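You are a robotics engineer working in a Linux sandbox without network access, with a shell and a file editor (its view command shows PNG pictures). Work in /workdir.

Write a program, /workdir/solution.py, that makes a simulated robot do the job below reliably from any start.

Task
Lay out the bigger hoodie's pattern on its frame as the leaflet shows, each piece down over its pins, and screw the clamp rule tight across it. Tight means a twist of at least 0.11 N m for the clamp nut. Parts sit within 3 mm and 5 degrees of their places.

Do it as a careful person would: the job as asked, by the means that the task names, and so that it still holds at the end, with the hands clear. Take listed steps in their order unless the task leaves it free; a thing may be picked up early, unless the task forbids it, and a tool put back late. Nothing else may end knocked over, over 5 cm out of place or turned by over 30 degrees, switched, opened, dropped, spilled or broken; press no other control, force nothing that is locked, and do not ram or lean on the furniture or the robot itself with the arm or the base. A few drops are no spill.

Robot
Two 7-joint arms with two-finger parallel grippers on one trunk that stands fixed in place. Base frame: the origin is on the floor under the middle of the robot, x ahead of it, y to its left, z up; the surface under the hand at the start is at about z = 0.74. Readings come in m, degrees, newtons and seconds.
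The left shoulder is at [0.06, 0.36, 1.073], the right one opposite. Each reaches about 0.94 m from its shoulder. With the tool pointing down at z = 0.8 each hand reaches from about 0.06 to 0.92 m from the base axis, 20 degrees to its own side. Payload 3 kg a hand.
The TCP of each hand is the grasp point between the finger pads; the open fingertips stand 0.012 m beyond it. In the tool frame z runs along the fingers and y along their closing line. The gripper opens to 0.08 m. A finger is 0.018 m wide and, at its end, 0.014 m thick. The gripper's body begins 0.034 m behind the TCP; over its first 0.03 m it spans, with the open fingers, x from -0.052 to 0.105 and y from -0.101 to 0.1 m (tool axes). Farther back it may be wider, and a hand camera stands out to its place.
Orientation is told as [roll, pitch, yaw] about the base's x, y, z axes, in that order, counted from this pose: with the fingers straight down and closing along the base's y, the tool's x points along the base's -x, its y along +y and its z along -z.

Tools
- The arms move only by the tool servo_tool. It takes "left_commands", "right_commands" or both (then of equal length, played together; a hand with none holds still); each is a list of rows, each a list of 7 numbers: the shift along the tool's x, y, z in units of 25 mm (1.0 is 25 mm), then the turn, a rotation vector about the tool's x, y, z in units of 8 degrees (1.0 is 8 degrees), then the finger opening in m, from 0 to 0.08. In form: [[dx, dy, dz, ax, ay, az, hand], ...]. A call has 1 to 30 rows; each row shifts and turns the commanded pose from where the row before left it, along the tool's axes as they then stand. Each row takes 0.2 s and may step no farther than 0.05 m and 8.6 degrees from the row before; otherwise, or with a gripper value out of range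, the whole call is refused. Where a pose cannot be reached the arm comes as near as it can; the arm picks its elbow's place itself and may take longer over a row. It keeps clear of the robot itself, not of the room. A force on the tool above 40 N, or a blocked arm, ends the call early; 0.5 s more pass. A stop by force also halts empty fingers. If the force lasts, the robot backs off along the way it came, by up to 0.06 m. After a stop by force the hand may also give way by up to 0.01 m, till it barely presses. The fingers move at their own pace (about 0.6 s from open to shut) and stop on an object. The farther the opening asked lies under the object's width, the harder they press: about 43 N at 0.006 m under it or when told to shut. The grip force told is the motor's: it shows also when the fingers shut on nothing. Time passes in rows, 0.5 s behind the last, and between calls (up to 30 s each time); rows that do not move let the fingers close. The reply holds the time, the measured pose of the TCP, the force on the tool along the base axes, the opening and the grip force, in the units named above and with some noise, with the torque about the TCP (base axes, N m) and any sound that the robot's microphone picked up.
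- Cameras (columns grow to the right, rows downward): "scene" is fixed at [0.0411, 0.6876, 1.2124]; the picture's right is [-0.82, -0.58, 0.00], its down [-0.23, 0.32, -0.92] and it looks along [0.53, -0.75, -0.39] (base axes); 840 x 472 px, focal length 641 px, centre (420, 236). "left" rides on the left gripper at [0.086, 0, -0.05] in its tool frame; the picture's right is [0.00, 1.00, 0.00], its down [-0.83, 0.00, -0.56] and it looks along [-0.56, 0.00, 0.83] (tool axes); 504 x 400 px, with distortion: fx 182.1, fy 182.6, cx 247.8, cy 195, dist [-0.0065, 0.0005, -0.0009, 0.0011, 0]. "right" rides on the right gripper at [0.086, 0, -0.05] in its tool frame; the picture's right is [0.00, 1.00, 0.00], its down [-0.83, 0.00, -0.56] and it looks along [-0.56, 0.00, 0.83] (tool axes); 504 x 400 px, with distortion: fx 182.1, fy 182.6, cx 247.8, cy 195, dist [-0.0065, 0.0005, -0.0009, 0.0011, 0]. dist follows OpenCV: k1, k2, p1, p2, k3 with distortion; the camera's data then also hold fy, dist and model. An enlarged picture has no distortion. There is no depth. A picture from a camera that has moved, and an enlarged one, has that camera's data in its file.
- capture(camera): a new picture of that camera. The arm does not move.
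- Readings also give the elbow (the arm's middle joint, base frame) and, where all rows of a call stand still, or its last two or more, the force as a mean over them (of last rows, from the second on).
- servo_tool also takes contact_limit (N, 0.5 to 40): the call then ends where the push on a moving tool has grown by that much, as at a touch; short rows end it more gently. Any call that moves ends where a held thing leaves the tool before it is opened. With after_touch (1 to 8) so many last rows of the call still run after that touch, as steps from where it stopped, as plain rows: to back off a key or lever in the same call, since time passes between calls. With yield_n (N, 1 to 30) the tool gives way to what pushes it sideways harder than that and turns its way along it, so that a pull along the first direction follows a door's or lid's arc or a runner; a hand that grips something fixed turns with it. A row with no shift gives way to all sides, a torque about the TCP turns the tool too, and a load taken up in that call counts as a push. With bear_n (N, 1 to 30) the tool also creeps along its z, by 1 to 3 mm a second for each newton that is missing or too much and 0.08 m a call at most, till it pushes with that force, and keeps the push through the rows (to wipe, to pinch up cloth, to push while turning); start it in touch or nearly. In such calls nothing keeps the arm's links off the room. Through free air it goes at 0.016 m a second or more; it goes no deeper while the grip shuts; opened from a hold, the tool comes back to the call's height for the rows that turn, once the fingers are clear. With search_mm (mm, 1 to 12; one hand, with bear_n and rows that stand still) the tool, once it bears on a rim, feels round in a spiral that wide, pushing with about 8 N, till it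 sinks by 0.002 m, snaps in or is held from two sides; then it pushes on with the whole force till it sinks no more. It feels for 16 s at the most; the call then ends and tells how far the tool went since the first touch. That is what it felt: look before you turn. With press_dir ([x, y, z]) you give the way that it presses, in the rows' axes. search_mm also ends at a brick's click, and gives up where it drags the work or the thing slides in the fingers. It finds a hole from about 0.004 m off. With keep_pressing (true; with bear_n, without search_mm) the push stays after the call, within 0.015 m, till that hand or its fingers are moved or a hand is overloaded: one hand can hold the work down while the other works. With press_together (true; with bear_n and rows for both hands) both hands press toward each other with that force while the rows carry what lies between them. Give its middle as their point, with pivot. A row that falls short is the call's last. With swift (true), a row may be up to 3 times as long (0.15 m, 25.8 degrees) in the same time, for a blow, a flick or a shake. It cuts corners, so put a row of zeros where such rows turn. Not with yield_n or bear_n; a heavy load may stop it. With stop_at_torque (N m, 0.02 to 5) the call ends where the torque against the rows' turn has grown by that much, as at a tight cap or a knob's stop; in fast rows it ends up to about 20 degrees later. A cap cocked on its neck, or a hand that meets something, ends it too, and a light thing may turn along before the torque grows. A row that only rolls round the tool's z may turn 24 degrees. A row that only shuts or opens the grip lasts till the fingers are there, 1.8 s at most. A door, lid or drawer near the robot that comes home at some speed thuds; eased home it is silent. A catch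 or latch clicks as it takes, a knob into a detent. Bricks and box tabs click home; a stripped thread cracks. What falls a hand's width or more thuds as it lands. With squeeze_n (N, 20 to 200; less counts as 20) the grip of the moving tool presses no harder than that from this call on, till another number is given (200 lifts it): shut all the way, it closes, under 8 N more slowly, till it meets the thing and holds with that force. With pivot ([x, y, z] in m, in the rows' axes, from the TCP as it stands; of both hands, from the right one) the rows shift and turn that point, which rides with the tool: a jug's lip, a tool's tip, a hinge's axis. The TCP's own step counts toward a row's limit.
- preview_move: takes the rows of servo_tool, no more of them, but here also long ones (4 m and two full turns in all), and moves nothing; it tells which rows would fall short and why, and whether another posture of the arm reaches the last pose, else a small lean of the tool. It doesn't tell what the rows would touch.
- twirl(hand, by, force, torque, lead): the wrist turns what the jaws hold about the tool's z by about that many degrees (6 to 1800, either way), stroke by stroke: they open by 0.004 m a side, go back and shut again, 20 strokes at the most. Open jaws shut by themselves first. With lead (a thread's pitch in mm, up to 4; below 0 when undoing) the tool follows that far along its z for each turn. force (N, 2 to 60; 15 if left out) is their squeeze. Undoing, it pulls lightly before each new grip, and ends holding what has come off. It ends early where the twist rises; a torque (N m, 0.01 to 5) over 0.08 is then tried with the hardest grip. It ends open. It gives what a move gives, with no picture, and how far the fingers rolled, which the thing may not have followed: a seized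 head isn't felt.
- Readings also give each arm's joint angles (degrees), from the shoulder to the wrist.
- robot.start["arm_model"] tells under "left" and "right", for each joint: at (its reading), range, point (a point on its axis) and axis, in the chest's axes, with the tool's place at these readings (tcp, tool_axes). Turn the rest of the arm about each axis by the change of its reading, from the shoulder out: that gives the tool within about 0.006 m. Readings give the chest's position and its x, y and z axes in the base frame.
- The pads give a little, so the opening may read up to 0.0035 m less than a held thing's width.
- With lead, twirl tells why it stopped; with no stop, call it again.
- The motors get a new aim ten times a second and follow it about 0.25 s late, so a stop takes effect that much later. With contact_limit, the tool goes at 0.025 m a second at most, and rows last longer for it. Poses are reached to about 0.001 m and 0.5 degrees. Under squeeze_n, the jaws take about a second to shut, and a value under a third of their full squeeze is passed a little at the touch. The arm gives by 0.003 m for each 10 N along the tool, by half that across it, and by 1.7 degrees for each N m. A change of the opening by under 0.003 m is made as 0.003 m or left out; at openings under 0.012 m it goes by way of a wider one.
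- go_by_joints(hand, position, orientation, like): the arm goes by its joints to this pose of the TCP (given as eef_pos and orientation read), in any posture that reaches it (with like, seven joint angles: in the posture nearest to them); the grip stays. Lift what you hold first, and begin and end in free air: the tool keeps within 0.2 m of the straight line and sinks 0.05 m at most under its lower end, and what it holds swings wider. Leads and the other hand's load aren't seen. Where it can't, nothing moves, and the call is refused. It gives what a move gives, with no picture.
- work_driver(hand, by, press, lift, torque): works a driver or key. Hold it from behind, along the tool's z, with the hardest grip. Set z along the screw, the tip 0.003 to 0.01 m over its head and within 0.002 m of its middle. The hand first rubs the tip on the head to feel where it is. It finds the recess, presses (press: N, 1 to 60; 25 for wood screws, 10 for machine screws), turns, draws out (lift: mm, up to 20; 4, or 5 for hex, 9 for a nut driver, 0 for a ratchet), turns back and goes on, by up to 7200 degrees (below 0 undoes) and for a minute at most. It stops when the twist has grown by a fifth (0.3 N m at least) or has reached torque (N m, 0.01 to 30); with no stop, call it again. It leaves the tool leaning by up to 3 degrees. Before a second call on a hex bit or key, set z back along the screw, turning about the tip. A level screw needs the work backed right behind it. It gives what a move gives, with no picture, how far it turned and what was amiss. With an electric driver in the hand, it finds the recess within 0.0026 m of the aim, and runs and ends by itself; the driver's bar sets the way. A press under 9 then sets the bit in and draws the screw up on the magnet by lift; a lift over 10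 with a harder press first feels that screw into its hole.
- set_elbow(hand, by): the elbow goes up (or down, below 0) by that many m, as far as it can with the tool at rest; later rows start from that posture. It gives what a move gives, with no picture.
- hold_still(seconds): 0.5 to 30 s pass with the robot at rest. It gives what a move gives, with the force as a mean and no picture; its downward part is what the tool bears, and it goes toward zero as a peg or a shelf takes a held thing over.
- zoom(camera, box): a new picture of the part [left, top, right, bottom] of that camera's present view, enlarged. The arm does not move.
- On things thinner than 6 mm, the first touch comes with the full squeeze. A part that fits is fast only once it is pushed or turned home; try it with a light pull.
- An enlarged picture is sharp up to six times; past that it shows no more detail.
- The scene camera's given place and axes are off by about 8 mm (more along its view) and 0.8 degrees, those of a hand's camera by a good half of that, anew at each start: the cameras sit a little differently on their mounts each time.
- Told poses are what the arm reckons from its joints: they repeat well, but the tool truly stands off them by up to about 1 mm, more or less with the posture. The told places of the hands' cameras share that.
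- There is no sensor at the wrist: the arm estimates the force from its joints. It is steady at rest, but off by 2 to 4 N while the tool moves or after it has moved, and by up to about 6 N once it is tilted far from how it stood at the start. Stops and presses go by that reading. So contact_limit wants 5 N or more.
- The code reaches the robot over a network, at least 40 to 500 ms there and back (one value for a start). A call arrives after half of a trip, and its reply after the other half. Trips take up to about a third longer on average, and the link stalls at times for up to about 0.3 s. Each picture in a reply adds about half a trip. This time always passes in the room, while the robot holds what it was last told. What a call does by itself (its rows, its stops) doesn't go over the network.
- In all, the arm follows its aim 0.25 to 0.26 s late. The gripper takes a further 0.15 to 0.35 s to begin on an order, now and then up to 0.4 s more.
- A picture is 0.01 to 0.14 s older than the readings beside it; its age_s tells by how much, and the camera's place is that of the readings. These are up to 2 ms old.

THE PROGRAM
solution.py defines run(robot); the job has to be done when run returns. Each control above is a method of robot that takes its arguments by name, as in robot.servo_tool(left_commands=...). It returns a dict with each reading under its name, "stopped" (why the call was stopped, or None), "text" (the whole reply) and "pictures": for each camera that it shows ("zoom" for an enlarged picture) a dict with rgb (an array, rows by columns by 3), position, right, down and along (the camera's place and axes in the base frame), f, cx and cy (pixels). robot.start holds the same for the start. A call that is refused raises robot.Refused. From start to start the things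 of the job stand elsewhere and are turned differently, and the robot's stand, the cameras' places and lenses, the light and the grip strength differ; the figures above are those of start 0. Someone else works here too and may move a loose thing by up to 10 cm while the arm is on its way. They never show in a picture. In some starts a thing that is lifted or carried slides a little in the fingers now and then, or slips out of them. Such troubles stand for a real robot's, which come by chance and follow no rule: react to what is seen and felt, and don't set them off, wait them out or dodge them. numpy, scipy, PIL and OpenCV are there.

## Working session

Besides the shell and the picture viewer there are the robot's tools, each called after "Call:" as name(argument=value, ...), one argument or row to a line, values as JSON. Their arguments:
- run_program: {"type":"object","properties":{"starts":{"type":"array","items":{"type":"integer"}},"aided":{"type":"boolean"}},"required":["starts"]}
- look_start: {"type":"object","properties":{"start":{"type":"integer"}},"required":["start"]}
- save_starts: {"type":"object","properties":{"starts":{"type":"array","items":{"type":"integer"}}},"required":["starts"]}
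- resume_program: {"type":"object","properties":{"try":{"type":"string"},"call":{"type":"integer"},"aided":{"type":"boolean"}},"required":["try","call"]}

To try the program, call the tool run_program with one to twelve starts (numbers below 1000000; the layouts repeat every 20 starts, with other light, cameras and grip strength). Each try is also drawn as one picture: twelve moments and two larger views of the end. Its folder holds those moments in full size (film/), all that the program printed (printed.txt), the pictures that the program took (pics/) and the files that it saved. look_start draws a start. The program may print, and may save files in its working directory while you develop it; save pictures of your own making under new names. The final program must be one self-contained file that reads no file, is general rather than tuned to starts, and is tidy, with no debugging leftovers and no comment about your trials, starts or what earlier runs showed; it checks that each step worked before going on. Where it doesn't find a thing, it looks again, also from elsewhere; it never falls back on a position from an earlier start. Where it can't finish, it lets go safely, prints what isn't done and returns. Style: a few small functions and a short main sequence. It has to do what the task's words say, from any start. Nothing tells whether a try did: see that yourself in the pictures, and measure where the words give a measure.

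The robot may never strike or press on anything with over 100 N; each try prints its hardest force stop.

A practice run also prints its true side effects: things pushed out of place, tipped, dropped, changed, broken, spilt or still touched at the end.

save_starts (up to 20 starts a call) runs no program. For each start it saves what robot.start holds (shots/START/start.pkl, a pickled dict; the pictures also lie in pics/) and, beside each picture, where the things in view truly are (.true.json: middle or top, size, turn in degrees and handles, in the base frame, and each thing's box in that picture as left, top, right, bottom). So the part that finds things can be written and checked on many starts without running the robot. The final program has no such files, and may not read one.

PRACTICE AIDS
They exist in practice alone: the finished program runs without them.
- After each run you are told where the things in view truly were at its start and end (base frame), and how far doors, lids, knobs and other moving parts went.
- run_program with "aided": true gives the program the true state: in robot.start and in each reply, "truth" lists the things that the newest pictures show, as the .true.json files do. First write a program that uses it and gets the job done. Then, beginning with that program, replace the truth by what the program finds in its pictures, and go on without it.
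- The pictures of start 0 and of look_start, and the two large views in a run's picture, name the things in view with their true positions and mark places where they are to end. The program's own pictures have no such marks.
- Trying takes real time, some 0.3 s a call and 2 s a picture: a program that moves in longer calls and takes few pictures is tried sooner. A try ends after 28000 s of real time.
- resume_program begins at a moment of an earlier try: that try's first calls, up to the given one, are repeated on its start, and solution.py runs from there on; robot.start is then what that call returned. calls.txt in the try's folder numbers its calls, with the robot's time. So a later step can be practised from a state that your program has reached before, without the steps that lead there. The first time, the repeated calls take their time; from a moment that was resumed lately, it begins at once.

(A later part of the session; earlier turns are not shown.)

Call:
resume_program(
  try="050_start324",
  call=738,
)

```text
start 324: the program ran to its end; ended at 914 s after 2 calls; force stops 0; side effects: pattern nut on the floor; picture: runs/051_start324/film.png
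truly, at the start (base frame, m): front piece middle [0.45, 0.265, 0.76], turned -86.0 degrees; front piece middle [0.63, -0.255, 0.76], turned -93.0 degrees; yoke piece middle [0.66, -0.34, 0.76], turned -78.0 degrees; yoke piece middle [0.556, 0.165, 0.76], turned 12.0 degrees; side panel middle [0.46, 0.195, 0.76], turned -93.0 degrees; side panel middle [0.489, -0.463, 0.751], turned -36.0 degrees; sleeve piece middle [0.46, -0.255, 0.76], turned -87.0 degrees; sleeve piece middle [0.58, 0.265, 0.76], turned -94.0 degrees; cuff piece middle [0.746, 0.292, 0.76], turned -90.0 degrees; cuff piece middle [0.535, -0.34, 0.76], turned -104.0 degrees; hood half middle [0.655, 0.185, 0.76], turned -75.0 degrees; hood half middle [0.545, -0.265, 0.76], turned -110.0 degrees; centre strip middle [0.45, -0.312, 0.76], turned -90.0 degrees; neck insert middle [0.597, -0.34, 0.76], turned -65.0 degrees; hood gusset middle [0.46, 0.15, 0.76], turned -85.0 degrees; hem band middle [0.426, -0.102, 0.76], turned -90.0 degrees
truly, at the end (base frame, m): front piece middle [0.532, -0.076, 0.774], turned -90.0 degrees; front piece middle [0.532, -0.004, 0.774], turned -90.0 degrees; yoke piece middle [0.601, -0.075, 0.774], turned -90.0 degrees; yoke piece middle [0.602, -0.004, 0.774], turned -89.0 degrees; side panel middle [0.532, 0.031, 0.774], turned -90.0 degrees; side panel middle [0.532, -0.111, 0.774], turned -90.0 degrees; sleeve piece middle [0.556, -0.145, 0.774], turned -90.0 degrees; sleeve piece middle [0.556, 0.065, 0.774], turned -90.0 degrees; cuff piece middle [0.495, 0.065, 0.774], turned -91.0 degrees; cuff piece middle [0.495, -0.145, 0.774], turned -89.0 degrees; hood half middle [0.65, -0.071, 0.774], turned -90.0 degrees; hood half middle [0.65, -0.009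, 0.774], turned -90.0 degrees; centre strip middle [0.532, -0.04, 0.774], turned -90.0 degrees; neck insert middle [0.601, -0.04, 0.774], turned -90.0 degrees; hood gusset middle [0.651, -0.04, 0.774], turned -90.0 degrees; hem band middle [0.475, -0.04, 0.774], turned -90.0 degrees
time_s: 913.6
left_eef_pos: [0.3749, 0.1618, 0.8205]
left_orientation: [1.6, 40.3, -163.2]
left_ft_force: [-0.7, -3.1, -1.6]
left_ft_torque: [0.23, -0.25, 0.22]
left_gripper_width: 0.0
left_grip_force: 22.2
left_joint angles: [-92.6, -9.9, 131.2, 157.4, -109.0, 26.1, -17.8]
left_elbow: [0.1269, 0.255, 1.375]
right_eef_pos: [0.4214, -0.5515, 1.0466]
right_orientation: [0.1, -0.2, 0.0]
right_ft_force: [2.4, -0.1, -0.1]
right_ft_torque: [-0.1, 0.38, -0.11]
right_gripper_width: 0.0496
right_grip_force: 0.0
right_joint angles: [22.4, -33.4, -47.2, 144.8, -27.1, 62.0, -6.2]
right_elbow: [-0.0349, -0.4648, 1.3681]
left joints allow a turn about the tool's z of: [270.0, -130.0]
heard: thud, thud, thud, thud
stopped in row 4 (left hand): the held thing left the tool; the commanded pose is now the measured one
```

```bash
cd /workdir; cp tmp/final_050.py solution.py; md5sum solution.py; ls -t runs | head -3
```

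```text
659a424668494453b22ebc1ce83835c6  solution.py
051_start324
050_start324
050_start330
```

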